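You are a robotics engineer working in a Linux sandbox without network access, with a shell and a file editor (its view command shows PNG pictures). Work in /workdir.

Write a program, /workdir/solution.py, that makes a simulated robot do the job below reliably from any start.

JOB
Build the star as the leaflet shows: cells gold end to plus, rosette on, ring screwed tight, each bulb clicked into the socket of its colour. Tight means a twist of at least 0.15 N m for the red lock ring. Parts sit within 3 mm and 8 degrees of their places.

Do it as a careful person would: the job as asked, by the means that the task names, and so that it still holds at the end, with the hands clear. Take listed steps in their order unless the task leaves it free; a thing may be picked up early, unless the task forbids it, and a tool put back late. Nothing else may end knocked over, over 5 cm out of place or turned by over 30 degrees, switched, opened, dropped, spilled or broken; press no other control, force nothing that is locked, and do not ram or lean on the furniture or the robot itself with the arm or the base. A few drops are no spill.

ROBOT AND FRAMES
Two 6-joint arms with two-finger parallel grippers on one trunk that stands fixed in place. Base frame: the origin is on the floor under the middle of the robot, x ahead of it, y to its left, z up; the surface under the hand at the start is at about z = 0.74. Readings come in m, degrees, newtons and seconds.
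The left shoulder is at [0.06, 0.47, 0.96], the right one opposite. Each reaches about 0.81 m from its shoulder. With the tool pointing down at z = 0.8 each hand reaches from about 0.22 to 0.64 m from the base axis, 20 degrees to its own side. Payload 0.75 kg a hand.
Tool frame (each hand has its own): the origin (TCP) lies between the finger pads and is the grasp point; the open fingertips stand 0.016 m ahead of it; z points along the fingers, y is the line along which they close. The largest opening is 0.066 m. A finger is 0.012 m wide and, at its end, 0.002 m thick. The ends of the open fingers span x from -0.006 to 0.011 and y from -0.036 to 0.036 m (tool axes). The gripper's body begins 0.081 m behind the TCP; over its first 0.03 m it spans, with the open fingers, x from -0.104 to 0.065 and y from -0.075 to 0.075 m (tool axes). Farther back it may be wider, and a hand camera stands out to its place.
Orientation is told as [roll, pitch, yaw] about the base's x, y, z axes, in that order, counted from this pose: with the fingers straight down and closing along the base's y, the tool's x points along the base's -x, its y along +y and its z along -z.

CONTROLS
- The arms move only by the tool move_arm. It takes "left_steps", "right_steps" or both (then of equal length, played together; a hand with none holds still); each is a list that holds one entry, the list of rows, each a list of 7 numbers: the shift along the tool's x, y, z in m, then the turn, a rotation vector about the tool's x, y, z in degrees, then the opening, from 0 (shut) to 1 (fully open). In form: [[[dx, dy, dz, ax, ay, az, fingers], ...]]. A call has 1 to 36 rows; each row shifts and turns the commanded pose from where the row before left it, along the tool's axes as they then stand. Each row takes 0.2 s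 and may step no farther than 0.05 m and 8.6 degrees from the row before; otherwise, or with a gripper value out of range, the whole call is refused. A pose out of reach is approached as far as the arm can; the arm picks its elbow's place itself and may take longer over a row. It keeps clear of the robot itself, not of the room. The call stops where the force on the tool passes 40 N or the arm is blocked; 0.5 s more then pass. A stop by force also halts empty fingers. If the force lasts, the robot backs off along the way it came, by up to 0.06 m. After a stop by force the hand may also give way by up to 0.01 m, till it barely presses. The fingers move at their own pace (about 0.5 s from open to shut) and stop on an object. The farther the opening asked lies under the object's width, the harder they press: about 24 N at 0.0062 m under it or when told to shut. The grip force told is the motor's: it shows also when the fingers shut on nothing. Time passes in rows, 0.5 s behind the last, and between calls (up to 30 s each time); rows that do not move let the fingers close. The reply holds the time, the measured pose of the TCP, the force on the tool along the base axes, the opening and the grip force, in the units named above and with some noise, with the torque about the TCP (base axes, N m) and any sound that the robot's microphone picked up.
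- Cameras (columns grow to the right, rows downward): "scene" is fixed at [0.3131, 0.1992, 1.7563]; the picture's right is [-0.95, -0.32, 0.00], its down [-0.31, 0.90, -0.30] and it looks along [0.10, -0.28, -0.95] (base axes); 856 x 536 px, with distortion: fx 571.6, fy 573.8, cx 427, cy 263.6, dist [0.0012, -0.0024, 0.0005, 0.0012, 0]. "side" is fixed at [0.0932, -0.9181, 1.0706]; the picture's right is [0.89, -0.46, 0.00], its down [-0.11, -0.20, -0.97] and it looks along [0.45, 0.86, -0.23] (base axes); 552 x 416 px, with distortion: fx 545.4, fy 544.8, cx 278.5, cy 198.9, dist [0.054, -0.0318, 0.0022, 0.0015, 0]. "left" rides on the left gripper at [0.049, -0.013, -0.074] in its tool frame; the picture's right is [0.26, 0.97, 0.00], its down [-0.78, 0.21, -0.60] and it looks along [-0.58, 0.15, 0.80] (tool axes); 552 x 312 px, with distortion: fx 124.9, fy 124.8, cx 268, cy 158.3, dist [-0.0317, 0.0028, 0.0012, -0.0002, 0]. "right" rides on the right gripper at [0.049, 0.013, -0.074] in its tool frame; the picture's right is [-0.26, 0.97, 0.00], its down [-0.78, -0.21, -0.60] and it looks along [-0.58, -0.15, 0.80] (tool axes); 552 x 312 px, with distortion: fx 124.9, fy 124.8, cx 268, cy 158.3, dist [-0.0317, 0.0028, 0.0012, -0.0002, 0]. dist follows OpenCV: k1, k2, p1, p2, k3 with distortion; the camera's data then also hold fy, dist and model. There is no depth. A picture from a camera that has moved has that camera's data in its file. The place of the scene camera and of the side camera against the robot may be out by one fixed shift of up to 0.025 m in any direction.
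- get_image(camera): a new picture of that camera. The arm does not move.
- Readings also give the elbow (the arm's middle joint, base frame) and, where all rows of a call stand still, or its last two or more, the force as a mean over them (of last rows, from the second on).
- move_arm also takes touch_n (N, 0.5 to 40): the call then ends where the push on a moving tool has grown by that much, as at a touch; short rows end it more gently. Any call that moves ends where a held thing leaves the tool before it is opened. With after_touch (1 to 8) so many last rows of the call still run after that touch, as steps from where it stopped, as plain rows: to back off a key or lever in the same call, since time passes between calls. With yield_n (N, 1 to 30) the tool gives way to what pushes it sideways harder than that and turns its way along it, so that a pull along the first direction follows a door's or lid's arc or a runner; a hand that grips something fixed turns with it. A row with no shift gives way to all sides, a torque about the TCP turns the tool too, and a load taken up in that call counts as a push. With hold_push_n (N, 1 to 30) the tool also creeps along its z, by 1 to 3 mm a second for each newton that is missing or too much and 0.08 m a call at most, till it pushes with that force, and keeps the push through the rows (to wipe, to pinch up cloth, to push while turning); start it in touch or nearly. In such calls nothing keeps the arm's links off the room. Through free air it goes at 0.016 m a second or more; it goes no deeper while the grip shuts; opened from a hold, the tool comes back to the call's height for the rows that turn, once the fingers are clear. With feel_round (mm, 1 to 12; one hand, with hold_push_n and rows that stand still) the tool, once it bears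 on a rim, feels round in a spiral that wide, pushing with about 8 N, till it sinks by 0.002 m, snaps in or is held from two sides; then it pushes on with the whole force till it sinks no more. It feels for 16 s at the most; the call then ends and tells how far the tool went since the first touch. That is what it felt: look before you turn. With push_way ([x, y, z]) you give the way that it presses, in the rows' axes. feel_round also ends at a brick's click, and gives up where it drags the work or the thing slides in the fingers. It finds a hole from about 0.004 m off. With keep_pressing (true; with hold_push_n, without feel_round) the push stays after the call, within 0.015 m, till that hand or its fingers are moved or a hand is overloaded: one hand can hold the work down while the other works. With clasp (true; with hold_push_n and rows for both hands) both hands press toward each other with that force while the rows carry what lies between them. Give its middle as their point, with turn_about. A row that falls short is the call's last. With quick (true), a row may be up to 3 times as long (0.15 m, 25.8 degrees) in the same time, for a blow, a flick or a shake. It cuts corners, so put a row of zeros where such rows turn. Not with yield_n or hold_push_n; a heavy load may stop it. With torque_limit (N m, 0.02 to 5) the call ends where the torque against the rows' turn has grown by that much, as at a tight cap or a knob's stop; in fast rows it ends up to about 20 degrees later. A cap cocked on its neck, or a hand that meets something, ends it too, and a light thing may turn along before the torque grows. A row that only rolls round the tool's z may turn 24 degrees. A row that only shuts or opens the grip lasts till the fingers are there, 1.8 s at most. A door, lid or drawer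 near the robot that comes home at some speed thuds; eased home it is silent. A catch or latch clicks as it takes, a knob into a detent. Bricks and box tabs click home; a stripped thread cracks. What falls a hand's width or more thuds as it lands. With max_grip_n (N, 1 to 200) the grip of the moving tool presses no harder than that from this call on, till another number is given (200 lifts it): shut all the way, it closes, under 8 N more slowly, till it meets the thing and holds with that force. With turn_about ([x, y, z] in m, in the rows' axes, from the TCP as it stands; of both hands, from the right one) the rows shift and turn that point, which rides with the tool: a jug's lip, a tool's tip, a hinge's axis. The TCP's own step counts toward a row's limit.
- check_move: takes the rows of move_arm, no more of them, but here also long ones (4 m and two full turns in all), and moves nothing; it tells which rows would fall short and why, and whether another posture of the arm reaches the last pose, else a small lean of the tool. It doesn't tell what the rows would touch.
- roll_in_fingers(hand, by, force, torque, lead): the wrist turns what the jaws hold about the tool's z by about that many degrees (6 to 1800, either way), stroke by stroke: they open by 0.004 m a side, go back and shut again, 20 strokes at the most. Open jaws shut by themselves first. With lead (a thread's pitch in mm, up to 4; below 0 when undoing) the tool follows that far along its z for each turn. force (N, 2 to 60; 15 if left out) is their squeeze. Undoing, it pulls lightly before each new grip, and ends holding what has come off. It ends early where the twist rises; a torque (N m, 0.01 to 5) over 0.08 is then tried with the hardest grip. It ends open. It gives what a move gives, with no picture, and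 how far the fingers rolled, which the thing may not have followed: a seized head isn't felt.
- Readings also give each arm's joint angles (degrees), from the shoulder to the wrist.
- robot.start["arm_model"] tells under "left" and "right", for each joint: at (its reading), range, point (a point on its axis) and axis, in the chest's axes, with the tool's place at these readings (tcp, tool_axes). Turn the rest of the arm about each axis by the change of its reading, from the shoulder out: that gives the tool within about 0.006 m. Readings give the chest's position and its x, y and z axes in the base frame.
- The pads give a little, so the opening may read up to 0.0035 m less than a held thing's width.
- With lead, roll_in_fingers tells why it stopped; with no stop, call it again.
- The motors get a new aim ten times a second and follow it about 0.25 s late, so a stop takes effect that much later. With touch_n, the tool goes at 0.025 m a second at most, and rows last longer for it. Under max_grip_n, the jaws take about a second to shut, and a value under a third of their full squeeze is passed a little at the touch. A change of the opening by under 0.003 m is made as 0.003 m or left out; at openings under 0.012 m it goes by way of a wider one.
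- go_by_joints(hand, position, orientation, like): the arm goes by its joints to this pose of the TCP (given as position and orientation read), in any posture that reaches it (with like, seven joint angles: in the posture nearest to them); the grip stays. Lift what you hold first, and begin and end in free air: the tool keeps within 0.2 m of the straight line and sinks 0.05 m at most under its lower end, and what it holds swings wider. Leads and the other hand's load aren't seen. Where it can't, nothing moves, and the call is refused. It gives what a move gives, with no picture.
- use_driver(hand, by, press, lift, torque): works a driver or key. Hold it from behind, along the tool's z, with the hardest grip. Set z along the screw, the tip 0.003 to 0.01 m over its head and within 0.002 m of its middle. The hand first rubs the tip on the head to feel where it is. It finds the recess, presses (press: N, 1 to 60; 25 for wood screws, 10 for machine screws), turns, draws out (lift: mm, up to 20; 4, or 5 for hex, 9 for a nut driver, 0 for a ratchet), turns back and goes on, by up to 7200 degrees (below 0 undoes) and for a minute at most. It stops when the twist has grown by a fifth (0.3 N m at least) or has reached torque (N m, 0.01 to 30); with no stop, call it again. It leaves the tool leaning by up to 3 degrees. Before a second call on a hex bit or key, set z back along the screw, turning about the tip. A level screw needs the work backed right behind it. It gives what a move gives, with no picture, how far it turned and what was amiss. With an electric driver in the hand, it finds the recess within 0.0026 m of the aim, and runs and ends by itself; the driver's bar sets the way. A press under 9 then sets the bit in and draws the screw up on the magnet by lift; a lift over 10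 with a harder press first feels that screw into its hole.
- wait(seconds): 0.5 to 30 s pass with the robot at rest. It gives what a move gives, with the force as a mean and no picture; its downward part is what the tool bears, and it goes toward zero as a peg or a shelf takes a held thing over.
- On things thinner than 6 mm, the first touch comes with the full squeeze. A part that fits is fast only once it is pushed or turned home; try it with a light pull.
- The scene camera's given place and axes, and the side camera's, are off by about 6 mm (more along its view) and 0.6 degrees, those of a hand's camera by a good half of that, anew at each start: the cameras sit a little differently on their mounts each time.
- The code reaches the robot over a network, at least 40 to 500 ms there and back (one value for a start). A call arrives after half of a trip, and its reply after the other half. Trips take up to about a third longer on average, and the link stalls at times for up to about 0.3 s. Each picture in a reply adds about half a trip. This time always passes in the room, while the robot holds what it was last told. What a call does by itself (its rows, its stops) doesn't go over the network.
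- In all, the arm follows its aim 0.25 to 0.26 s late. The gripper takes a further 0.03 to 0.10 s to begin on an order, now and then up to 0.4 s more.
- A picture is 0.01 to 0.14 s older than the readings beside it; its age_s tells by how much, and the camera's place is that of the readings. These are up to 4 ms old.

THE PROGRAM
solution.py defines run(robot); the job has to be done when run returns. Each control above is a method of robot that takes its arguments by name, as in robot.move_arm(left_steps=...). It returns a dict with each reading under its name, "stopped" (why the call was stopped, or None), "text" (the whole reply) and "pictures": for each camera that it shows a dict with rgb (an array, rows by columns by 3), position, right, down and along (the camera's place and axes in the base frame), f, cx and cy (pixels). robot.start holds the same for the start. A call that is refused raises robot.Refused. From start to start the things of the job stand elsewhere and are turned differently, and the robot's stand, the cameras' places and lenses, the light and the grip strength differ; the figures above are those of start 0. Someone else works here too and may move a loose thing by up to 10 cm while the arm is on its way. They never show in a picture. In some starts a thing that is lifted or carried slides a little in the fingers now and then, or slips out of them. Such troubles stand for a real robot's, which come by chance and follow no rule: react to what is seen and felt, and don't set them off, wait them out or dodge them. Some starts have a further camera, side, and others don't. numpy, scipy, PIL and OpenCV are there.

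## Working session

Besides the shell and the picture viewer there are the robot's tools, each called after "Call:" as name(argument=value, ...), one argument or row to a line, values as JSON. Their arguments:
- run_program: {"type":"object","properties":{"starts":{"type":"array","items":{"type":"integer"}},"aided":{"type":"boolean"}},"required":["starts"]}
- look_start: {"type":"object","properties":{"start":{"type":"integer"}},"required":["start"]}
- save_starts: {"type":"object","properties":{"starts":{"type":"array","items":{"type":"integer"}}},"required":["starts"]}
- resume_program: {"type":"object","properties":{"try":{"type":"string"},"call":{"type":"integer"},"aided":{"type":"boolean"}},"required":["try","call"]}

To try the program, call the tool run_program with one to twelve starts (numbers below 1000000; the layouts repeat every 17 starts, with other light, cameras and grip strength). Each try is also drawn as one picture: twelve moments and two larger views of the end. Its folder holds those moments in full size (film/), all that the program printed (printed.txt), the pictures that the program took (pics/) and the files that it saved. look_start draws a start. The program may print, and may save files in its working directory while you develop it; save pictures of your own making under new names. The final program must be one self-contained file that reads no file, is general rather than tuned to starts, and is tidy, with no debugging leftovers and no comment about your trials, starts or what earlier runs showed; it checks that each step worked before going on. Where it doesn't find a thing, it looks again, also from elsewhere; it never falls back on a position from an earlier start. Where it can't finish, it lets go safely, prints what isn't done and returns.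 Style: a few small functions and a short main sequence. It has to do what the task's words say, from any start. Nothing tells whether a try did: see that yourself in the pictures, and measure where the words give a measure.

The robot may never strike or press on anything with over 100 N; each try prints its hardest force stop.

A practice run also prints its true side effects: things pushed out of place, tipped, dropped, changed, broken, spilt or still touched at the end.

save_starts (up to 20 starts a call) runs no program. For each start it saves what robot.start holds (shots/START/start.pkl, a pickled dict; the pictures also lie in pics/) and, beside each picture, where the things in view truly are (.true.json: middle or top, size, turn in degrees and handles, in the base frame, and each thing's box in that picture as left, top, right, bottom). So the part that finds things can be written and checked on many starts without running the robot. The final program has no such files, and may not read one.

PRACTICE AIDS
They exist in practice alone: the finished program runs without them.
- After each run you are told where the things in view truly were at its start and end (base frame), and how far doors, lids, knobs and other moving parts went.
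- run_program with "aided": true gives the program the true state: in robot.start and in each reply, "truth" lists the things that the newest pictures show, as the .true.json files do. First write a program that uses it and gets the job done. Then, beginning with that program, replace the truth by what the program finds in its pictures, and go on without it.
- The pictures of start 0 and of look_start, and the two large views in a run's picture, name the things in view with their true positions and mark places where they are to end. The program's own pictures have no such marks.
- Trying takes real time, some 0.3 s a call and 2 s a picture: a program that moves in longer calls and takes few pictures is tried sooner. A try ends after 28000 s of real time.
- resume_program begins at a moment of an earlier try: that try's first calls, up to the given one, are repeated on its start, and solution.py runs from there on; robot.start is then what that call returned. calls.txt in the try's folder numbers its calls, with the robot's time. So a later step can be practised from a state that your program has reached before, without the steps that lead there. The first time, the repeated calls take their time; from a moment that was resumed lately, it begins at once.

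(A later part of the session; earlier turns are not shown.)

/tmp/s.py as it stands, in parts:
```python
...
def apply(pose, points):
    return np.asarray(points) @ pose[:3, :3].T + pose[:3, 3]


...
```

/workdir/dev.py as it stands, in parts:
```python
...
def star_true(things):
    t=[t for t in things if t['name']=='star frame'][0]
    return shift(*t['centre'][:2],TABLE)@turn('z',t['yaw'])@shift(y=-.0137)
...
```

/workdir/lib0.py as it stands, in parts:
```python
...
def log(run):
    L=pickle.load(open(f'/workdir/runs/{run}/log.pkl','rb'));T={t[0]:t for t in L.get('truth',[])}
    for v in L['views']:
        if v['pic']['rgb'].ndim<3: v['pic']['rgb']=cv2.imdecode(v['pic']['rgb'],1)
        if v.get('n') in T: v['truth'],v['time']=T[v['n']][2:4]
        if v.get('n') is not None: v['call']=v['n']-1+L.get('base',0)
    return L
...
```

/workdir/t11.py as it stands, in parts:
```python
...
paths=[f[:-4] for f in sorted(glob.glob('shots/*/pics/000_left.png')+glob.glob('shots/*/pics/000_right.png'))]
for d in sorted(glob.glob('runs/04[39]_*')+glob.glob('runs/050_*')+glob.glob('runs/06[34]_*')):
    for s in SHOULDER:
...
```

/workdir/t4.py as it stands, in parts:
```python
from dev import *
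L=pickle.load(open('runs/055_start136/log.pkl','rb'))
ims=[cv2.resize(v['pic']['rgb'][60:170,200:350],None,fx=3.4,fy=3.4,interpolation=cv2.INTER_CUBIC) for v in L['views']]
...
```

Call:
run_program(
  starts=[263,416,415,203,267,294,233,242,288,236,402,322],
  aided=true,
)

```text
start 263: the program ran to its end; ended at 1080 s after 489 calls; force stops 0; side effects: none; picture: runs/066_start263/film.png
truly, at the start (base frame, m): star frame middle [0.636, 0.11, 0.771], turned 11.0 degrees; gold rosette middle [0.698, 0.439, 0.746], turned 155.0 degrees; green bulb middle [0.334, -0.327, 0.751], turned -110.0 degrees; white bulb middle [0.654, -0.162, 0.751], turned -114.0 degrees; red bulb middle [0.387, -0.22, 0.751], turned 50.0 degrees; orange bulb middle [0.406, -0.082, 0.751], turned -66.0 degrees; blue bulb middle [0.396, -0.151, 0.751], turned -160.0 degrees; yellow bulb middle [0.633, -0.364, 0.751], turned -84.0 degrees; penlight cell middle [0.411, 0.012, 0.747], turned -110.0 degrees; penlight cell middle [0.329, 0.129, 0.747], turned -94.0 degrees; red lock ring middle [0.284, 0.403, 0.746], turned 28.0 degrees; cell rest middle [0.47, 0.34, 0.744], turned -90.0 degrees; bulb holder middle [0.51, -0.2, 0.749], turned -90.0 degrees
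truly, at the end (base frame, m): star frame middle [0.407, 0.039, 0.771], turned 10.0 degrees; gold rosette middle [0.409, 0.025, 0.783], turned 15.0 degrees; green bulb middle [0.36, -0.076, 0.787], turned 157.0 degrees; white bulb middle [0.409, 0.025, 0.822], turned -175.0 degrees; red bulb middle [0.391, 0.135, 0.787], turned -119.0 degrees; orange bulb middle [0.509, 0.077, 0.787], turned -87.0 degrees; blue bulb middle [0.49, -0.054, 0.787], turned -67.0 degrees; yellow bulb middle [0.299, 0.041, 0.787], turned -39.0 degrees; penlight cell middle [0.416, -0.015, 0.766], turned 11.0 degrees; penlight cell middle [0.403, 0.064, 0.765], turned 10.0 degrees; red lock ring middle [0.409, 0.025, 0.796], turned 22.0 degrees; cell rest middle [0.47, 0.34, 0.744], turned -90.0 degrees
While trying to slide the star into reach: the star frame is not where it was.
The star is built.

start 416: the program ran to its end; ended at 967 s after 488 calls; force stops 0; side effects: none; picture: runs/066_start416/film.png
truly, at the start (base frame, m): star frame middle [0.636, 0.11, 0.771], turned 11.0 degrees; gold rosette middle [0.698, 0.439, 0.746], turned 155.0 degrees; green bulb middle [0.334, -0.327, 0.751], turned -110.0 degrees; white bulb middle [0.654, -0.162, 0.751], turned -114.0 degrees; red bulb middle [0.387, -0.22, 0.751], turned 50.0 degrees; orange bulb middle [0.406, -0.082, 0.751], turned -66.0 degrees; blue bulb middle [0.396, -0.151, 0.751], turned -160.0 degrees; yellow bulb middle [0.633, -0.364, 0.751], turned -84.0 degrees; penlight cell middle [0.411, 0.012, 0.747], turned -110.0 degrees; penlight cell middle [0.329, 0.129, 0.747], turned -94.0 degrees; red lock ring middle [0.284, 0.403, 0.746], turned 28.0 degrees; cell rest middle [0.47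, 0.34, 0.744], turned -90.0 degrees; bulb holder middle [0.51, -0.2, 0.749], turned -90.0 degrees
truly, at the end (base frame, m): star frame middle [0.401, 0.039, 0.771], turned 13.0 degrees; gold rosette middle [0.405, 0.026, 0.783], turned 14.0 degrees; green bulb middle [0.361, -0.078, 0.787], turned 164.0 degrees; white bulb middle [0.404, 0.026, 0.822], turned -150.0 degrees; red bulb middle [0.378, 0.135, 0.787], turned -121.0 degrees; orange bulb middle [0.5, 0.084, 0.787], turned -46.0 degrees; blue bulb middle [0.489, -0.047, 0.787], turned -48.0 degrees; yellow bulb middle [0.293, 0.035, 0.787], turned -16.0 degrees; penlight cell middle [0.395, 0.065, 0.765], turned 13.0 degrees; penlight cell middle [0.414, -0.013, 0.765], turned 14.0 degrees; red lock ring middle [0.404, 0.026, 0.796], turned -9.0 degrees; cell rest middle [0.47, 0.34, 0.744], turned -90.0 degrees
While trying to fit the second cell: the hand has no room to put the second cell.
The star is built.

start 415: the program ran to its end; ended at 883 s after 463 calls; force stops 0; side effects: none; picture: runs/066_start415/film.png
truly, at the start (base frame, m): star frame middle [0.647, -0.097, 0.771], turned -10.0 degrees; gold rosette middle [0.708, 0.24, 0.746], turned 3.0 degrees; green bulb middle [0.441, -0.065, 0.751], turned -149.0 degrees; white bulb middle [0.731, -0.391, 0.751], turned -171.0 degrees; red bulb middle [0.331, -0.366, 0.751], turned -66.0 degrees; orange bulb middle [0.331, -0.286, 0.751], turned 122.0 degrees; blue bulb middle [0.324, -0.207, 0.751], turned -106.0 degrees; yellow bulb middle [0.574, -0.564, 0.751], turned 126.0 degrees; penlight cell middle [0.382, -0.137, 0.747], turned -32.0 degrees; penlight cell middle [0.594, 0.159, 0.747], turned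 60.0 degrees; red lock ring middle [0.57, 0.291, 0.746], turned 46.0 degrees; cell rest middle [0.47, 0.14, 0.744], turned -90.0 degrees; bulb holder middle [0.51, -0.4, 0.749], turned -90.0 degrees
truly, at the end (base frame, m): star frame middle [0.413, 0.015, 0.771], turned -60.0 degrees; gold rosette middle [0.401, 0.008, 0.783], turned -95.0 degrees; green bulb middle [0.289, 0.019, 0.787], turned -55.0 degrees; white bulb middle [0.401, 0.008, 0.822], turned -37.0 degrees; red bulb middle [0.497, 0.065, 0.787], turned -66.0 degrees; orange bulb middle [0.484, -0.066, 0.787], turned -40.0 degrees; blue bulb middle [0.356, -0.095, 0.787], turned -68.0 degrees; yellow bulb middle [0.377, 0.117, 0.787], turned -136.0 degrees; penlight cell middle [0.366, -0.012, 0.765], turned -59.0 degrees; penlight cell middle [0.435, 0.028, 0.766], turned -61.0 degrees; red lock ring middle [0.401, 0.008, 0.796], turned 63.0 degrees; bulb holder middle [0.51, -0.4, 0.749], turned -90.0 degrees
The star is built.

start 203: the program ran to its end; ended at 872 s after 420 calls; force stops 0; side effects: none; picture: runs/066_start203/film.png
truly, at the start (base frame, m): star frame middle [0.574, 0.05, 0.771], turned -90.0 degrees; gold rosette middle [0.617, 0.322, 0.746], turned 94.0 degrees; green bulb middle [0.377, -0.067, 0.751], turned 116.0 degrees; white bulb middle [0.629, -0.18, 0.751], turned 145.0 degrees; red bulb middle [0.554, -0.412, 0.751], turned -137.0 degrees; orange bulb middle [0.481, -0.437, 0.751], turned 139.0 degrees; blue bulb middle [0.678, -0.26, 0.751], turned 126.0 degrees; yellow bulb middle [0.402, -0.136, 0.751], turned 133.0 degrees; penlight cell middle [0.396, 0.182, 0.747], turned 71.0 degrees; penlight cell middle [0.719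, 0.431, 0.747], turned -97.0 degrees; red lock ring middle [0.41, 0.409, 0.746], turned -108.0 degrees; bulb holder middle [0.51, -0.25, 0.749], turned -90.0 degrees
truly, at the end (base frame, m): star frame middle [0.429, 0.013, 0.771], turned -74.0 degrees; gold rosette middle [0.415, 0.009, 0.783], turned 116.0 degrees; green bulb middle [0.31, 0.048, 0.787], turned -56.0 degrees; white bulb middle [0.415, 0.009, 0.822], turned -131.0 degrees; red bulb middle [0.523, 0.04, 0.787], turned -82.0 degrees; orange bulb middle [0.478, -0.084, 0.787], turned -155.0 degrees; blue bulb middle [0.346, -0.079, 0.787], turned -38.0 degrees; yellow bulb middle [0.419, 0.121, 0.787], turned -135.0 degrees; penlight cell middle [0.377, -0.002, 0.765], turned -74.0 degrees; penlight cell middle [0.454, 0.02, 0.765], turned -75.0 degrees; red lock ring middle [0.415, 0.009, 0.796], turned -171.0 degrees
While trying to fit the ring: the ring is not where it was.
The star is built.

start 267: the program ran to its end; ended at 941 s after 483 calls; force stops 0; side effects: none; picture: runs/066_start267/film.png
truly, at the start (base frame, m): star frame middle [0.598, -0.082, 0.771], turned -89.0 degrees; gold rosette middle [0.647, 0.168, 0.746], turned 175.0 degrees; green bulb middle [0.322, -0.064, 0.751], turned -179.0 degrees; white bulb middle [0.689, -0.307, 0.751], turned 66.0 degrees; red bulb middle [0.513, -0.277, 0.751], turned 78.0 degrees; orange bulb middle [0.385, -0.171, 0.751], turned 135.0 degrees; blue bulb middle [0.313, -0.216, 0.751], turned -146.0 degrees; yellow bulb middle [0.387, -0.299, 0.751], turned -19.0 degrees; penlight cell middle [0.391, -0.034, 0.747], turned -13.0 degrees; penlight cell middle [0.497, 0.212, 0.747], turned 4.0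 degrees; red lock ring middle [0.348, 0.261, 0.746], turned 91.0 degrees; cell rest middle [0.47, 0.14, 0.744], turned -90.0 degrees
truly, at the end (base frame, m): star frame middle [0.418, -0.021, 0.771], turned -131.0 degrees; gold rosette middle [0.408, -0.011, 0.783], turned -148.0 degrees; green bulb middle [0.382, 0.098, 0.787], turned -127.0 degrees; white bulb middle [0.408, -0.012, 0.822], turned -168.0 degrees; red bulb middle [0.492, -0.085, 0.787], turned -50.0 degrees; orange bulb middle [0.364, -0.115, 0.787], turned 136.0 degrees; blue bulb middle [0.296, -0.002, 0.787], turned -55.0 degrees; yellow bulb middle [0.504, 0.046, 0.787], turned -71.0 degrees; penlight cell middle [0.377, 0.015, 0.765], turned -131.0 degrees; penlight cell middle [0.438, -0.038, 0.765], turned -131.0 degrees; red lock ring middle [0.408, -0.012, 0.796], turned 36.0 degrees; bulb holder middle [0.51, -0.4, 0.749], turned -90.0 degrees
While trying to fit the rosette: the left hand was stopped in row 17 (left hand): the held thing left the tool; the commanded pose is now the measured one.
The star is built.

start 294: the program ran to its end; ended at 871 s after 464 calls; force stops 0; side effects: none; picture: runs/066_start294/film.png
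truly, at the start (base frame, m): star frame middle [0.604, 0.11, 0.771], turned 97.0 degrees; gold rosette middle [0.619, 0.355, 0.746], turned -89.0 degrees; green bulb middle [0.338, -0.009, 0.751], turned -95.0 degrees; white bulb middle [0.629, -0.328, 0.751], turned -18.0 degrees; red bulb middle [0.553, -0.363, 0.751], turned 34.0 degrees; orange bulb middle [0.343, -0.291, 0.751], turned -135.0 degrees; blue bulb middle [0.364, -0.083, 0.751], turned 18.0 degrees; yellow bulb middle [0.664, -0.134, 0.751], turned 176.0 degrees; penlight cell middle [0.361, 0.156, 0.747], turned -175.0 degrees; penlight cell middle [0.44, 0.499, 0.747], turned 53.0 degrees; red lock ring middle [0.638, 0.502, 0.746], turned 150.0 degrees; cell rest middle [0.47, 0.34, 0.744], turned -90.0 degrees; bulb holder middle [0.51, -0.2, 0.749], turned -90.0 degrees
truly, at the end (base frame, m): star frame middle [0.396, 0.025, 0.771], turned 83.0 degrees; gold rosette middle [0.41, 0.023, 0.783], turned -43.0 degrees; green bulb middle [0.491, -0.053, 0.787], turned -69.0 degrees; white bulb middle [0.41, 0.023, 0.822], turned -135.0 degrees; red bulb middle [0.299, 0.037, 0.787], turned -52.0 degrees; orange bulb middle [0.389, 0.133, 0.787], turned -125.0 degrees; blue bulb middle [0.508, 0.077, 0.787], turned 103.0 degrees; yellow bulb middle [0.362, -0.078, 0.787], turned -69.0 degrees; penlight cell middle [0.449, 0.018, 0.765], turned 82.0 degrees; penlight cell middle [0.37, 0.028, 0.765], turned 83.0 degrees; red lock ring middle [0.41, 0.023, 0.796], turned 123.0 degrees; cell rest middle [0.47, 0.34, 0.744], turned -90.0 degrees
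The star is built.

start 233: the program ran to its end; ended at 967 s after 431 calls; force stops 0; side effects: none; picture: runs/066_start233/film.png
truly, at the start (base frame, m): star frame middle [0.598, -0.082, 0.771], turned -89.0 degrees; gold rosette middle [0.647, 0.168, 0.746], turned 175.0 degrees; green bulb middle [0.322, -0.064, 0.751], turned -179.0 degrees; white bulb middle [0.689, -0.307, 0.751], turned 66.0 degrees; red bulb middle [0.513, -0.276, 0.751], turned 78.0 degrees; orange bulb middle [0.385, -0.171, 0.751], turned 135.0 degrees; blue bulb middle [0.313, -0.216, 0.751], turned -146.0 degrees; yellow bulb middle [0.387, -0.299, 0.751], turned -19.0 degrees; penlight cell middle [0.391, -0.034, 0.747], turned -13.0 degrees; penlight cell middle [0.497, 0.212, 0.747], turned 4.0 degrees; red lock ring middle [0.348, 0.262, 0.746], turned 91.0 degrees; bulb holder middle [0.51, -0.4, 0.749], turned -90.0 degrees; cell rest middle [0.47, 0.14, 0.744], turned -90.0 degrees
truly, at the end (base frame, m): star frame middle [0.414, -0.011, 0.771], turned -131.0 degrees; gold rosette middle [0.404, -0.001, 0.783], turned -144.0 degrees; green bulb middle [0.38, 0.108, 0.787], turned -128.0 degrees; white bulb middle [0.404, -0.002, 0.822], turned -43.0 degrees; red bulb middle [0.488, -0.076, 0.787], turned -46.0 degrees; orange bulb middle [0.359, -0.104, 0.787], turned 21.0 degrees; blue bulb middle [0.292, 0.009, 0.787], turned -46.0 degrees; yellow bulb middle [0.5, 0.055, 0.787], turned -64.0 degrees; penlight cell middle [0.434, -0.028, 0.765], turned -132.0 degrees; penlight cell middle [0.374, 0.025, 0.765], turned -131.0 degrees; red lock ring middle [0.404, -0.002, 0.796], turned 25.0 degrees; bulb holder middle [0.51, -0.4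, 0.749], turned -90.0 degrees
The star is built.

start 242: the program ran to its end; ended at 858 s after 391 calls; force stops 0; side effects: none; picture: runs/066_start242/film.png
truly, at the start (base frame, m): star frame middle [0.503, 0.002, 0.771], turned -1.0 degrees; gold rosette middle [0.698, 0.325, 0.746], turned 88.0 degrees; green bulb middle [0.637, -0.492, 0.751], turned -171.0 degrees; white bulb middle [0.538, -0.497, 0.751], turned -21.0 degrees; red bulb middle [0.399, -0.316, 0.751], turned -60.0 degrees; orange bulb middle [0.35, -0.215, 0.751], turned -81.0 degrees; blue bulb middle [0.61, -0.21, 0.751], turned -118.0 degrees; yellow bulb middle [0.302, -0.217, 0.751], turned 154.0 degrees; penlight cell middle [0.299, 0.107, 0.747], turned -111.0 degrees; penlight cell middle [0.508, 0.388, 0.747], turned 143.0 degrees; red lock ring middle [0.474, 0.465, 0.746], turned -127.0 degrees; bulb holder middle [0.51, -0.3, 0.749], turned -90.0 degrees; cell rest middle [0.472, 0.281, 0.744], turned -68.0 degrees
truly, at the end (base frame, m): star frame middle [0.408, 0.014, 0.771], turned 0.0 degrees; gold rosette middle [0.408, -0.001, 0.783], turned 142.0 degrees; green bulb middle [0.343, -0.091, 0.787], turned -38.0 degrees; white bulb middle [0.408, 0.0, 0.822], turned -73.0 degrees; red bulb middle [0.408, 0.112, 0.787], turned -125.0 degrees; orange bulb middle [0.515, 0.035, 0.787], turned -77.0 degrees; blue bulb middle [0.475, -0.09, 0.787], turned -28.0 degrees; yellow bulb middle [0.301, 0.034, 0.787], turned -98.0 degrees; penlight cell middle [0.408, 0.04, 0.765], turned 1.0 degrees; penlight cell middle [0.408, -0.04, 0.765], turned 0.0 degrees; red lock ring middle [0.408, 0.0, 0.796], turned 39.0 degrees
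The star is built.

start 288: the program ran to its end; ended at 838 s after 445 calls; force stops 0; side effects: none; picture: runs/066_start288/film.png
truly, at the start (base frame, m): star frame middle [0.574, 0.05, 0.771], turned -90.0 degrees; gold rosette middle [0.617, 0.322, 0.746], turned 94.0 degrees; green bulb middle [0.377, -0.067, 0.751], turned 116.0 degrees; white bulb middle [0.629, -0.18, 0.751], turned 145.0 degrees; red bulb middle [0.554, -0.412, 0.751], turned -137.0 degrees; orange bulb middle [0.481, -0.437, 0.751], turned 139.0 degrees; blue bulb middle [0.678, -0.26, 0.751], turned 126.0 degrees; yellow bulb middle [0.402, -0.136, 0.751], turned 133.0 degrees; penlight cell middle [0.396, 0.182, 0.747], turned 71.0 degrees; penlight cell middle [0.719, 0.431, 0.747], turned -97.0 degrees; red lock ring middle [0.41, 0.409, 0.746], turned -108.0 degrees; cell rest middle [0.47, 0.29, 0.744], turned -90.0 degrees; bulb holder middle [0.51, -0.25, 0.749], turned -90.0 degrees
truly, at the end (base frame, m): star frame middle [0.442, 0.014, 0.771], turned -71.0 degrees; gold rosette middle [0.429, 0.009, 0.783], turned 29.0 degrees; green bulb middle [0.322, 0.042, 0.787], turned -138.0 degrees; white bulb middle [0.429, 0.009, 0.822], turned -157.0 degrees; red bulb middle [0.535, 0.046, 0.787], turned -74.0 degrees; orange bulb middle [0.497, -0.08, 0.787], turned -148.0 degrees; blue bulb middle [0.365, -0.082, 0.787], turned -10.0 degrees; yellow bulb middle [0.427, 0.121, 0.787], turned -131.0 degrees; penlight cell middle [0.467, 0.022, 0.767], turned -71.0 degrees; penlight cell middle [0.391, -0.004, 0.765], turned -71.0 degrees; red lock ring middle [0.429, 0.009, 0.796], turned 97.0 degrees
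While trying to fit the second cell: the second cell is not where it was.
The star is built.

start 236: the program ran to its end; ended at 998 s after 445 calls; force stops 0; side effects: none; picture: runs/066_start236/film.png
truly, at the start (base frame, m): star frame middle [0.655, 0.074, 0.771], turned -91.0 degrees; gold rosette middle [0.74, 0.381, 0.746], turned 141.0 degrees; green bulb middle [0.372, -0.071, 0.751], turned -97.0 degrees; white bulb middle [0.411, -0.363, 0.751], turned -74.0 degrees; red bulb middle [0.589, -0.412, 0.751], turned -179.0 degrees; orange bulb middle [0.452, -0.061, 0.751], turned -88.0 degrees; blue bulb middle [0.402, -0.144, 0.751], turned -129.0 degrees; yellow bulb middle [0.456, -0.302, 0.751], turned -32.0 degrees; penlight cell middle [0.469, 0.103, 0.747], turned -102.0 degrees; penlight cell middle [0.457, 0.258, 0.753], turned 40.0 degrees; red lock ring middle [0.492, 0.423, 0.746], turned 108.0 degrees; cell rest middle [0.441, 0.214, 0.744], turned -125.0 degrees; bulb holder middle [0.56, -0.25, 0.749], turned -90.0 degrees
truly, at the end (base frame, m): star frame middle [0.421, -0.01, 0.771], turned -131.0 degrees; gold rosette middle [0.411, -0.002, 0.783], turned 159.0 degrees; green bulb middle [0.385, 0.108, 0.787], turned -138.0 degrees; white bulb middle [0.41, -0.001, 0.822], turned -48.0 degrees; red bulb middle [0.495, -0.074, 0.787], turned -57.0 degrees; orange bulb middle [0.367, -0.105, 0.787], turned 169.0 degrees; blue bulb middle [0.299, 0.008, 0.787], turned -33.0 degrees; yellow bulb middle [0.506, 0.057, 0.787], turned -63.0 degrees; penlight cell middle [0.441, -0.027, 0.765], turned -130.0 degrees; penlight cell middle [0.38, 0.025, 0.765], turned -131.0 degrees; red lock ring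 middle [0.41, -0.001, 0.796], turned 31.0 degrees
The star is built.

start 402: the program ran to its end; ended at 875 s after 457 calls; force stops 0; side effects: none; picture: runs/066_start402/film.png
truly, at the start (base frame, m): star frame middle [0.577, 0.005, 0.771], turned -89.0 degrees; gold rosette middle [0.681, 0.298, 0.746], turned 36.0 degrees; green bulb middle [0.647, -0.479, 0.751], turned -46.0 degrees; white bulb middle [0.314, -0.362, 0.751], turned 12.0 degrees; red bulb middle [0.604, -0.178, 0.751], turned 33.0 degrees; orange bulb middle [0.536, -0.215, 0.777], turned -91.0 degrees; blue bulb middle [0.391, -0.19, 0.751], turned -63.0 degrees; yellow bulb middle [0.304, -0.122, 0.751], turned -34.0 degrees; penlight cell middle [0.39, -0.044, 0.747], turned 122.0 degrees; penlight cell middle [0.464, 0.316, 0.747], turned 81.0 degrees; red lock ring middle [0.46, 0.406, 0.746], turned 42.0 degrees; bulb holder middle [0.504, -0.284, 0.749], turned -91.0 degrees; cell rest middle [0.473, 0.239, 0.744], turned -65.0 degrees
truly, at the end (base frame, m): star frame middle [0.428, 0.017, 0.771], turned -77.0 degrees; gold rosette middle [0.414, 0.013, 0.783], turned -47.0 degrees; green bulb middle [0.311, 0.057, 0.787], turned -47.0 degrees; white bulb middle [0.415, 0.013, 0.822], turned -132.0 degrees; red bulb middle [0.524, 0.039, 0.787], turned -74.0 degrees; orange bulb middle [0.473, -0.082, 0.787], turned -60.0 degrees; blue bulb middle [0.342, -0.071, 0.787], turned -38.0 degrees; yellow bulb middle [0.424, 0.125, 0.787], turned 126.0 degrees; penlight cell middle [0.376, 0.004, 0.766], turned -76.0 degrees; penlight cell middle [0.453, 0.023, 0.765], turned -77.0 degrees; red lock ring middle [0.415, 0.013, 0.796], turned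 87.0 degrees
While trying to fit the second cell: the second cell is not where it was.
The star is built.

start 322: the program ran to its end; ended at 876 s after 413 calls; force stops 0; side effects: none; picture: runs/066_start322/film.png
truly, at the start (base frame, m): star frame middle [0.574, 0.05, 0.771], turned -90.0 degrees; gold rosette middle [0.617, 0.322, 0.746], turned 94.0 degrees; green bulb middle [0.377, -0.067, 0.751], turned 116.0 degrees; white bulb middle [0.629, -0.179, 0.751], turned 145.0 degrees; red bulb middle [0.554, -0.412, 0.751], turned -137.0 degrees; orange bulb middle [0.482, -0.437, 0.751], turned 139.0 degrees; blue bulb middle [0.678, -0.26, 0.751], turned 126.0 degrees; yellow bulb middle [0.403, -0.136, 0.751], turned 133.0 degrees; penlight cell middle [0.395, 0.182, 0.747], turned 71.0 degrees; penlight cell middle [0.718, 0.431, 0.747], turned -97.0 degrees; red lock ring middle [0.41, 0.409, 0.746], turned -108.0 degrees; cell rest middle [0.47, 0.29, 0.744], turned -90.0 degrees; bulb holder middle [0.51, -0.25, 0.749], turned -90.0 degrees
truly, at the end (base frame, m): star frame middle [0.427, 0.009, 0.771], turned -69.0 degrees; gold rosette middle [0.414, 0.003, 0.783], turned 121.0 degrees; green bulb middle [0.305, 0.033, 0.787], turned -28.0 degrees; white bulb middle [0.413, 0.004, 0.822], turned -53.0 degrees; red bulb middle [0.518, 0.044, 0.787], turned -80.0 degrees; orange bulb middle [0.484, -0.084, 0.787], turned -78.0 degrees; blue bulb middle [0.352, -0.09, 0.787], turned -34.0 degrees; yellow bulb middle [0.408, 0.115, 0.787], turned -137.0 degrees; penlight cell middle [0.451, 0.018, 0.765], turned -69.0 degrees; penlight cell middle [0.376, -0.011, 0.765], turned -69.0 degrees; red lock ring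 middle [0.413, 0.004, 0.796], turned -176.0 degrees
The star is built.
```

```bash
cd /workdir; cat nv.py; grep -n "=====" runs/066_start288/notes.txt | head -8; awk '/fit the first cell/,/fit the rosette/' runs/066_start288/notes.txt | cut -c1-200
```

```text
"""nv.py RUN a b [regex]: compact notes"""
import sys,re
a,b=(int(x) for x in sys.argv[2:4]) if len(sys.argv)>3 else (0,10**6)
for l in open(f'/workdir/runs/{sys.argv[1]}/notes.txt'):
    m=re.match(r'\[(\d+)\]',l)
    if not m or not a<=int(m[1])<=b or 'kept' in l: continue
    if len(sys.argv)>4 and not re.search(sys.argv[4],l): continue
    l=re.sub(r' +',' ',l).replace('[ ','[').replace(' ]',']')
    l=re.sub(r"'the \w+ tool went since the first touch: ",'',l);l=re.sub(r"stopped in row \d+ \(\w+ hand\): ",'',l).replace('it sank and bears again, or is held from two sides','sank').replace('; the commanded pose is now the measured one','')
    print(l.rstrip()[:170])
3:[0] ===== calibrate the arms
6:[33] ===== slide the star into reach
16:[51] ===== slide the star into reach
24:[93] ===== fit the first cell
47:[132] ===== fit the second cell
58:[150] ===== fit the second cell
65:[159] ===== fit the second cell
81:[182] ===== fit the rosette
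[93] ===== fit the first cell
[93] plan first cell 3.5
[93] grip first cell left (180, -15, 0) 0.014 2.6
[96]     close first cell 0.65 0.92 [ 2.5 -0.1 -1.8 -0.6 -0.1  0. ]
[99]   down [ 0.1 -0.3 -0.2] [-47.  41.  91.  16.  57.  50.] [2.6, -2.2, 3.8]
[102]     close first cell 0.37 0.75 [-0.1 -1.4 -1.5 -2.6  0.5  0. ]
[102]   carry 0.9 [459.4  24.8 762.7]
[104]     close first cell 0.56 0.78 [-0.9 -1.4 -1.2 -2.4 -0.5 -0. ]
[104]   hover [-0.9 -0.6 -0.1 -0.  -0.1 -0.1]
[107]   in [ 1.  -0.6  8. ]
[109]   pressed [ 0.7 -0.6  3.6] [-0.1 -0.4 -0.4] False [9.5, -10.0, 16.8] []
[111]   pressed [ 0.1 -0.3 -0.3] [-0.  -0.5 -0.7] False [-5.3, 2.9, 21.0] []
[113]   pressed [ 0.1 -0.3 -0.4] [-0.1 -0.6 -0.8] False [0.8, -1.9, 26.3] []
[116]   carry 1.1 [459.   24.8 763.7]
[118]     close first cell 0.61 0.7 [ 1.5 -0.6 -2.1  0.4 -0.4  0. ]
[118]   hover False
[122]   in [0.  2.2 1.3]
[124]   pressed [0.4 1.6 1.1] [-0.1  1.7 -2. ] False [9.8, -10.5, 18.0] []
[126]   pressed [ 0.   1.8 -1.7] [-0.1  1.6 -2.1] True [-10.4, 8.5, 21.5] ['heard: snap']
[130]     close first cell 0.48 0.8 [-1.2  1.7 -0.1 -1.3  3.7 -0. ]
[130]   seat [-1.1  2.5 -0.1  0.1  2.3 -0. ] True True
[130] kept k5
[130] k 5 t 276.4
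[132] ===== fit the second cell
[132] plan second cell inf
[132] detour 6.0
[132] grip second cell left (90, 25, 0) 0.05 6.4
[135]     close second cell 0.67 0.8 [ 3.3 -3.7  0.9 -1.4 -0.1 -0. ]
[138]   down [-0.2  0.3 -1.6] [-2. 62. 50. -4. 44.  9.] [-21.0, 0.8, 3.2]
[141]     close second cell 0.5 0.98 [-0.3  0.9 -0.8 -1.3 -0.5 -0. ]
[141]   carry 0.0 [290. -40. 747.]
[143]     close second cell 0.74 0.96 [-0.2 -0.3  0.1  0.2 -0.4  0. ]
[148] kept k6
[148] k 6 t 311.2
[150] ===== fit the second cell
[150] plan second cell 2.8
[150] grip second cell right (180, 0, 0) 0.014 2.0
[153]     close second cell 0.02 0.53 [-0.1 -2.4  6.9  0.4  0.   0. ]
[153] TROUBLE the second cell is not where it was
[158] kept k7
[158] k 7 t 337.5
[159] ===== fit the second cell
[159] plan second cell 4.5
[159] grip second cell left (0, 15, 0) 0.014 3.6
[162]     close second cell 0.54 0.8 [ 1.8  3.1  1.9  0.6 -0.1 -0. ]
[165]   down [ 0.1  0.9 -0.8] [-61.  40.  90. -15.  39.  49.] [0.4, -1.3, 3.8]
[168]     close second cell 0.41 0.8 [ 1.3  1.4  3.6 -2.6 -2.1  0. ]
[168]   carry 0.8 [393.6   2.2 761.9]
[170]     close second cell 0.41 0.73 [ 0.3  1.4  2.8 -1.5 -0.6 -0. ]
[170]   hover [-2.3  1.1  0.6  0.   0.1 -0.1]
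[173]   in [ 0.1 -0.3  9.1]
[174]   rubbed [-1.   0.2  4.5]
[176]   pressed [-1.  -0.   4.1] [-2.1  1.2 -1.4] True [2.9, -5.1, 12.3] ['heard: snap']
[180]     close second cell 0.59 0.82 [ 2.7  0.1  1.2  0.7 -5.3  0.1]
[180]   seat [ 2.7  0.1  1.2  0.7 -5.3  0.1] True True
[180] kept k8
[180] k 8 t 373.3
[182] ===== fit the rosette
```

```bash
cd /workdir && awk '/fit the rosette/,/fit the ring/' runs/066_start267/notes.txt | cut -c1-200; cat t3.py hv.py
```

```text
[211] ===== fit the rosette
[211] plan rosette 1.8
[211] grip rosette left (340, 25, 0) 0.0446 1.6
[214]     close rosette 0.91 1.0 [-2.4 -0.1 -2.6 -0.2  0.8 -2.1]
[217]   down [-1.3  0.1 -1.7] [-27.  61.  49.   4.  45. -10.] [-20.2, 9.2, 4.2]
[220]     close rosette 0.57 0.8 [ 0.1  0.3 -0.2 -0.4 -0.1 -0. ]
[220]   carry 0.2 [412.5  -2.  775.5]
[221] TROUBLE the left hand was stopped in row 17 (left hand): the held thing left the tool; the commanded pose is now the measured one
[226] kept k10
[226] k 10 t 484.9
[227] ===== fit the rosette
[230]     close rosette 0.24 0.55 [-2.  -2.1  2.2 -5.7 -5.4 -0.1]
[230]   seat False True False
[238]   pat [ 2.6  3.7 12.9]
[248]   pat [ 0.6  0.4 -0.6]
[253]     close rosette 0.69 0.88 [ 1.2  0.1 -0.7  0.  -0.4 -0. ]
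[253]   seat [ 1.2  0.1 -0.7  0.  -0.4 -0. ] True True
[253] kept k11
[253] k 11 t 523.4
[255] ===== fit the ring
import sys
from dev import *
run=sys.argv[1];name=sys.argv[2];a,b=map(int,sys.argv[3:5])
L=log(run)
for v in L['views']:
    if v.get('truth') and a<=v['call']<=b:
        ts=[t for t in v['truth'] if name in t['name']]
        print(v['call'],v['h'],v['by'],[(np.round(t['centre'],3).tolist(),t.get('yaw'),t.get('tilt')) for t in ts])
"""hv.py name RUN:call ... : hand views, middle part enlarged"""
import sys
from dev import *
ims=[];C={}
for a in sys.argv[2:]:
    r,c=a.split(':');L=C.setdefault(r,None) or log(r);C[r]=L
    v=min((v for v in L['views'] if v.get('call') is not None and v['h']!='scene'),key=lambda v:abs(v['call']-int(c)))
    im=cv2.resize(v['pic']['rgb'][10:190,200:340],None,fx=2.8,fy=2.8,interpolation=cv2.INTER_CUBIC);cv2.putText(im,f"{r[-7:]} {v['call']} {v['by']} {v['tag'][8:]}",(5,18),0,.5,(0,255,0),1);ims.append(im)
save(grid(ims,4),sys.argv[1])
```

```bash
cd /workdir && python3 t3.py 066_start288 'penlight' 100 200 | cut -c1-200; python3 t3.py 066_start288 'star' 100 200 | cut -c1-120; python3 t3.py 066_start267 rosette 210 260; python3 hv.py c288 066_start288:104 066_start288:118 066_start288:130 066_start288:153 066_start288:170 066_start288:180 066_start267:220 066_start267:230
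```

```text
102 left pick [([0.397, 0.182, 0.781], 74.0, 6), ([0.719, 0.431, 0.747], -97.0, 0)]
104 left line_up [([0.457, 0.02, 0.802], -73.0, 17), ([0.719, 0.431, 0.747], -97.0, 0)]
118 left line_up [([0.458, 0.021, 0.797], -73.0, 19), ([0.719, 0.431, 0.747], -97.0, 0)]
119 scene line_up [([0.458, 0.021, 0.797], -73.0, 19), ([0.719, 0.431, 0.747], -97.0, 0)]
130 left install [([0.466, 0.022, 0.767], -72.0, 19), ([0.719, 0.431, 0.747], -97.0, 0)]
132 scene overview [([0.466, 0.022, 0.767], -72.0, 19), ([0.719, 0.431, 0.747], -97.0, 0)]
135 left approach [([0.466, 0.022, 0.767], -72.0, 19), ([0.719, 0.431, 0.747], -97.0, 0)]
141 left pick [([0.466, 0.022, 0.767], -72.0, 19), ([0.721, 0.432, 0.783], -97.0, 3)]
143 left lay_down [([0.466, 0.022, 0.767], -72.0, 19), ([0.284, -0.043, 0.777], -88.0, 22)]
150 scene overview [([0.466, 0.022, 0.767], -72.0, 19), ([0.289, -0.044, 0.747], -88.0, 49)]
153 right approach [([0.466, 0.022, 0.767], -72.0, 19), ([0.272, 0.007, 0.747], -99.0, 122)]
159 scene overview [([0.466, 0.022, 0.767], -72.0, 19), ([0.272, 0.007, 0.747], -99.0, 122)]
162 left approach [([0.466, 0.022, 0.767], -72.0, 19), ([0.272, 0.007, 0.747], -99.0, 122)]
168 left pick [([0.466, 0.022, 0.767], -72.0, 19), ([0.273, 0.006, 0.781], -99.0, 124)]
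170 left line_up [([0.466, 0.022, 0.767], -72.0, 19), ([0.392, -0.004, 0.799], -71.0, 112)]
180 left install [([0.466, 0.022, 0.767], -72.0, 19), ([0.39, -0.003, 0.765], -72.0, 112)]
182 scene overview [([0.466, 0.022, 0.767], -72.0, 19), ([0.39, -0.003, 0.765], -72.0, 112)]
185 left approach [([0.466, 0.022, 0.767], -72.0, 19), ([0.39, -0.003, 0.765], -72.0, 112)]
191 left pick [([0.466, 0.022, 0.767], -72.0, 19), ([0.39, -0.003, 0.765], -72.0, 112)]
193 left line_up [([0.466, 0.022, 0.767], -72.0, 19), ([0.39, -0.003, 0.765], -72.0, 112)]
194 scene line_up [([0.466, 0.022, 0.767], -72.0, 19), ([0.39, -0.003, 0.765], -72.0, 112)]
102 left pick [([0.432, 0.012, 0.771], -73.0, 0)]
104 left line_up [([0.432, 0.012, 0.771], -73.0, 0)]
118 left line_up [([0.432, 0.013, 0.795], -72.0, 10)]
119 scene line_up [([0.432, 0.013, 0.795], -72.0, 10)]
130 left install [([0.442, 0.014, 0.771], -72.0, 0)]
132 scene overview [([0.442, 0.014, 0.771], -72.0, 0)]
135 left approach [([0.442, 0.014, 0.771], -72.0, 0)]
141 left pick [([0.442, 0.014, 0.771], -72.0, 0)]
143 left lay_down [([0.442, 0.014, 0.771], -72.0, 0)]
150 scene overview [([0.442, 0.014, 0.771], -72.0, 0)]
153 right approach [([0.442, 0.014, 0.771], -72.0, 0)]
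159 scene overview [([0.442, 0.014, 0.771], -72.0, 0)]
162 left approach [([0.442, 0.014, 0.771], -72.0, 0)]
168 left pick [([0.442, 0.014, 0.771], -72.0, 0)]
170 left line_up [([0.442, 0.014, 0.771], -72.0, 0)]
180 left install [([0.442, 0.014, 0.771], -72.0, 0)]
182 scene overview [([0.442, 0.014, 0.771], -72.0, 0)]
185 left approach [([0.442, 0.014, 0.771], -72.0, 0)]
191 left pick [([0.442, 0.014, 0.771], -72.0, 0)]
193 left line_up [([0.442, 0.014, 0.771], -72.0, 0)]
194 scene line_up [([0.442, 0.014, 0.771], -72.0, 0)]
211 scene overview [([0.647, 0.168, 0.746], 175.0, 0)]
214 left approach [([0.647, 0.168, 0.746], 175.0, 0)]
220 left pick [([0.648, 0.168, 0.78], 175.0, 0)]
227 scene overview [([0.408, -0.01, 0.803], -148.0, 24)]
230 right approach [([0.408, -0.01, 0.803], -148.0, 24)]
233 right approach [([0.408, -0.01, 0.803], -148.0, 24)]
243 right approach [([0.409, -0.008, 0.783], -148.0, 0)]
253 right approach [([0.409, -0.008, 0.783], -148.0, 0)]
255 scene overview [([0.409, -0.008, 0.783], -148.0, 0)]
258 left approach [([0.409, -0.008, 0.783], -148.0, 0)]
```

View /workdir/v/c288.png

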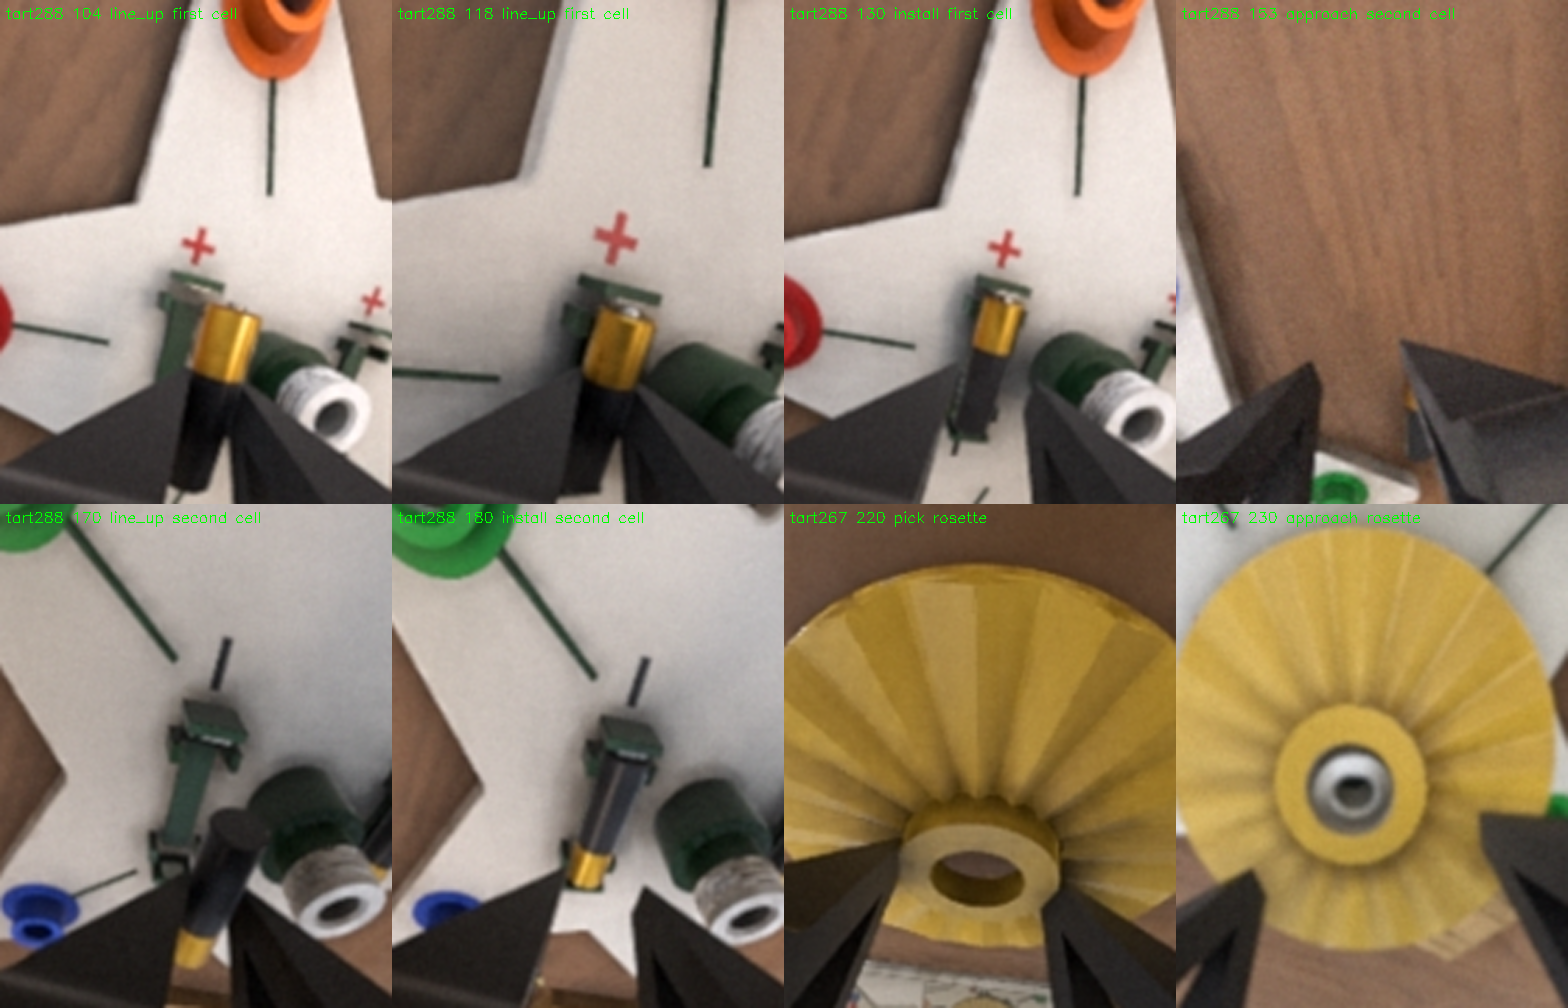

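```bash
cd /workdir && cat > t12.py <<'EOF'
from dev import *
import re,os
for d in sorted(glob.glob('runs/049_*')+glob.glob('runs/050_*')+glob.glob('runs/066_*')):
    L=pickle.load(open(d+'/log.pkl','rb'));T=[t for t in L['truth'] if t[2]]
    last=next(t[2] for t in T[::-1] if sum('cell'==u['name'][-4:] for u in t[2])==2 and any('star' in u['name'] for u in t[2]))
    star=star_true(last);cs=[u for u in last if u['name'][-4:]=='cell']
    lifts=[(t[0],u['centre'][2],u['tilt']) for t in T for u in t[2] if 'star' in u['name'] and u['tilt']>0]
    notes=open(d+'/notes.txt').read();part=notes[notes.index('fit the first cell'):notes.index('fit the rosette')] if 'fit the rosette' in notes else ''
    pr=''.join('Y' if 'True' in l else 'n' for l in part.split('\n') if 'pressed' in l)
    print(d[5:],[(np.round(apply(inv(star),u['centre'])*1e3).tolist(),u['foot_top_z'],u['size'][2]) for u in cs],pr,lifts[:2])
EOF
python3 t12.py
```

```text
049_start100 [([0.0, 40.0, 26.0], [0.756, 0.776], 0.014), ([0.0, -41.0, 25.0], [0.757, 0.773], 0.014)] YY []
049_start110 [([-0.0, -40.0, 25.0], [0.756, 0.773], 0.014), ([0.0, 40.0, 26.0], [0.756, 0.776], 0.014)] nYY []
049_start111 [([0.0, -40.0, 25.0], [0.757, 0.773], 0.014), ([-0.0, 40.0, 25.0], [0.757, 0.773], 0.014)] nYY []
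049_start112 [([0.0, 40.0, 25.0], [0.757, 0.773], 0.014), ([-0.0, -41.0, 26.0], [0.757, 0.774], 0.014)] YY []
049_start113 [([-1.0, -41.0, 25.0], [0.755, 0.775], 0.014), ([1.0, 40.0, 25.0], [0.755, 0.774], 0.014)] YnnnnnnnnnY []
049_start114 [([1.0, -40.0, 25.0], [0.756, 0.774], 0.014), ([0.0, 40.0, 25.0], [0.758, 0.772], 0.014)] YY []
049_start115 [([1.0, -41.0, 26.0], [0.757, 0.774], 0.014), ([1.0, 39.0, 26.0], [0.757, 0.774], 0.014)] YY []
049_start116 [([1.0, -40.0, 25.0], [0.758, 0.772], 0.014), ([0.0, 40.0, 25.0], [0.757, 0.773], 0.014)] YY []
049_start225 [([0.0, 40.0, 25.0], [0.758, 0.772], 0.014), ([0.0, -40.0, 25.0], [0.755, 0.776], 0.014)] YY []
050_start120 [([0.0, -40.0, 25.0], [0.757, 0.773], 0.014), ([1.0, 39.0, 26.0], [0.758, 0.775], 0.014)] YY []
050_start124 [([-0.0, -41.0, 25.0], [0.757, 0.773], 0.014), ([0.0, 40.0, 25.0], [0.757, 0.773], 0.014)] YY []
050_start125 [([-0.0, -41.0, 26.0], [0.756, 0.776], 0.014), ([0.0, 39.0, 25.0], [0.756, 0.774], 0.014)] YY []
050_start126 [([0.0, -41.0, 26.0], [0.756, 0.775], 0.014), ([0.0, 40.0, 25.0], [0.758, 0.772], 0.014)] YY []
050_start127 [([1.0, -40.0, 26.0], [0.755, 0.776], 0.014), ([-1.0, 39.0, 25.0], [0.756, 0.775], 0.014)] nnnYY [(158, 0.804, 13), (159, 0.804, 13)]
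050_start128 [([1.0, -41.0, 25.0], [0.757, 0.773], 0.014), ([0.0, 40.0, 26.0], [0.758, 0.773], 0.014)] YY []
050_start129 [([0.0, 40.0, 25.0], [0.757, 0.773], 0.014), ([0.0, -40.0, 25.0], [0.756, 0.774], 0.014)] YY []
050_start130 [([-0.0, -40.0, 25.0], [0.757, 0.773], 0.014), ([-0.0, 40.0, 25.0], [0.755, 0.775], 0.014)] YY []
050_start132 [([0.0, -40.0, 25.0], [0.755, 0.775], 0.014), ([0.0, 40.0, 25.0], [0.758, 0.772], 0.014)] Ynnnnnn [(170, 0.793, 9), (171, 0.793, 9)]
050_start133 [([-0.0, -41.0, 25.0], [0.756, 0.774], 0.014), ([1.0, 39.0, 25.0], [0.756, 0.774], 0.014)] YY []
050_start134 [([-0.0, 40.0, 25.0], [0.756, 0.774], 0.014), ([-0.0, -41.0, 29.0], [0.758, 0.779], 0.014)]  []
050_start136 [([1.0, 41.0, 25.0], [0.756, 0.774], 0.014), ([-0.0, -41.0, 26.0], [0.757, 0.774], 0.014)] YY []
066_start203 [([0.0, -40.0, 25.0], [0.757, 0.774], 0.014), ([0.0, 40.0, 25.0], [0.755, 0.775], 0.014)] YY []
066_start233 [([-0.0, 40.0, 25.0], [0.757, 0.773], 0.014), ([-1.0, -40.0, 25.0], [0.756, 0.774], 0.014)] YY []
066_start236 [([-0.0, 40.0, 25.0], [0.757, 0.773], 0.014), ([0.0, -40.0, 25.0], [0.757, 0.773], 0.014)] YY []
066_start242 [([0.0, 40.0, 25.0], [0.758, 0.772], 0.014), ([0.0, -40.0, 25.0], [0.755, 0.775], 0.014)] YY []
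066_start263 [([-1.0, -41.0, 26.0], [0.756, 0.775], 0.014), ([0.0, 39.0, 25.0], [0.758, 0.772], 0.014)] YY []
066_start267 [([-0.0, -41.0, 25.0], [0.756, 0.774], 0.014), ([-0.0, 40.0, 25.0], [0.758, 0.773], 0.014)] nnnYY [(178, 0.794, 9), (179, 0.794, 9)]
066_start288 [([1.0, 40.0, 27.0], [0.756, 0.777], 0.014), ([0.0, -40.0, 25.0], [0.756, 0.774], 0.014)] nnnnYY [(119, 0.795, 10), (120, 0.795, 10)]
066_start294 [([-0.0, -40.0, 25.0], [0.757, 0.773], 0.014), ([-0.0, 40.0, 25.0], [0.757, 0.773], 0.014)] YY []
066_start322 [([0.0, 39.0, 25.0], [0.757, 0.773], 0.014), ([0.0, -41.0, 25.0], [0.755, 0.775], 0.014)] YY []
066_start402 [([1.0, -40.0, 26.0], [0.755, 0.776], 0.014), ([-0.0, 39.0, 25.0], [0.755, 0.775], 0.014)] YY []
066_start415 [([-0.0, -41.0, 25.0], [0.757, 0.773], 0.014), ([-0.0, 39.0, 26.0], [0.758, 0.774], 0.014)] YY []
066_start416 [([0.0, 40.0, 25.0], [0.756, 0.774], 0.014), ([1.0, -40.0, 25.0], [0.756, 0.774], 0.014)] YnY []
```

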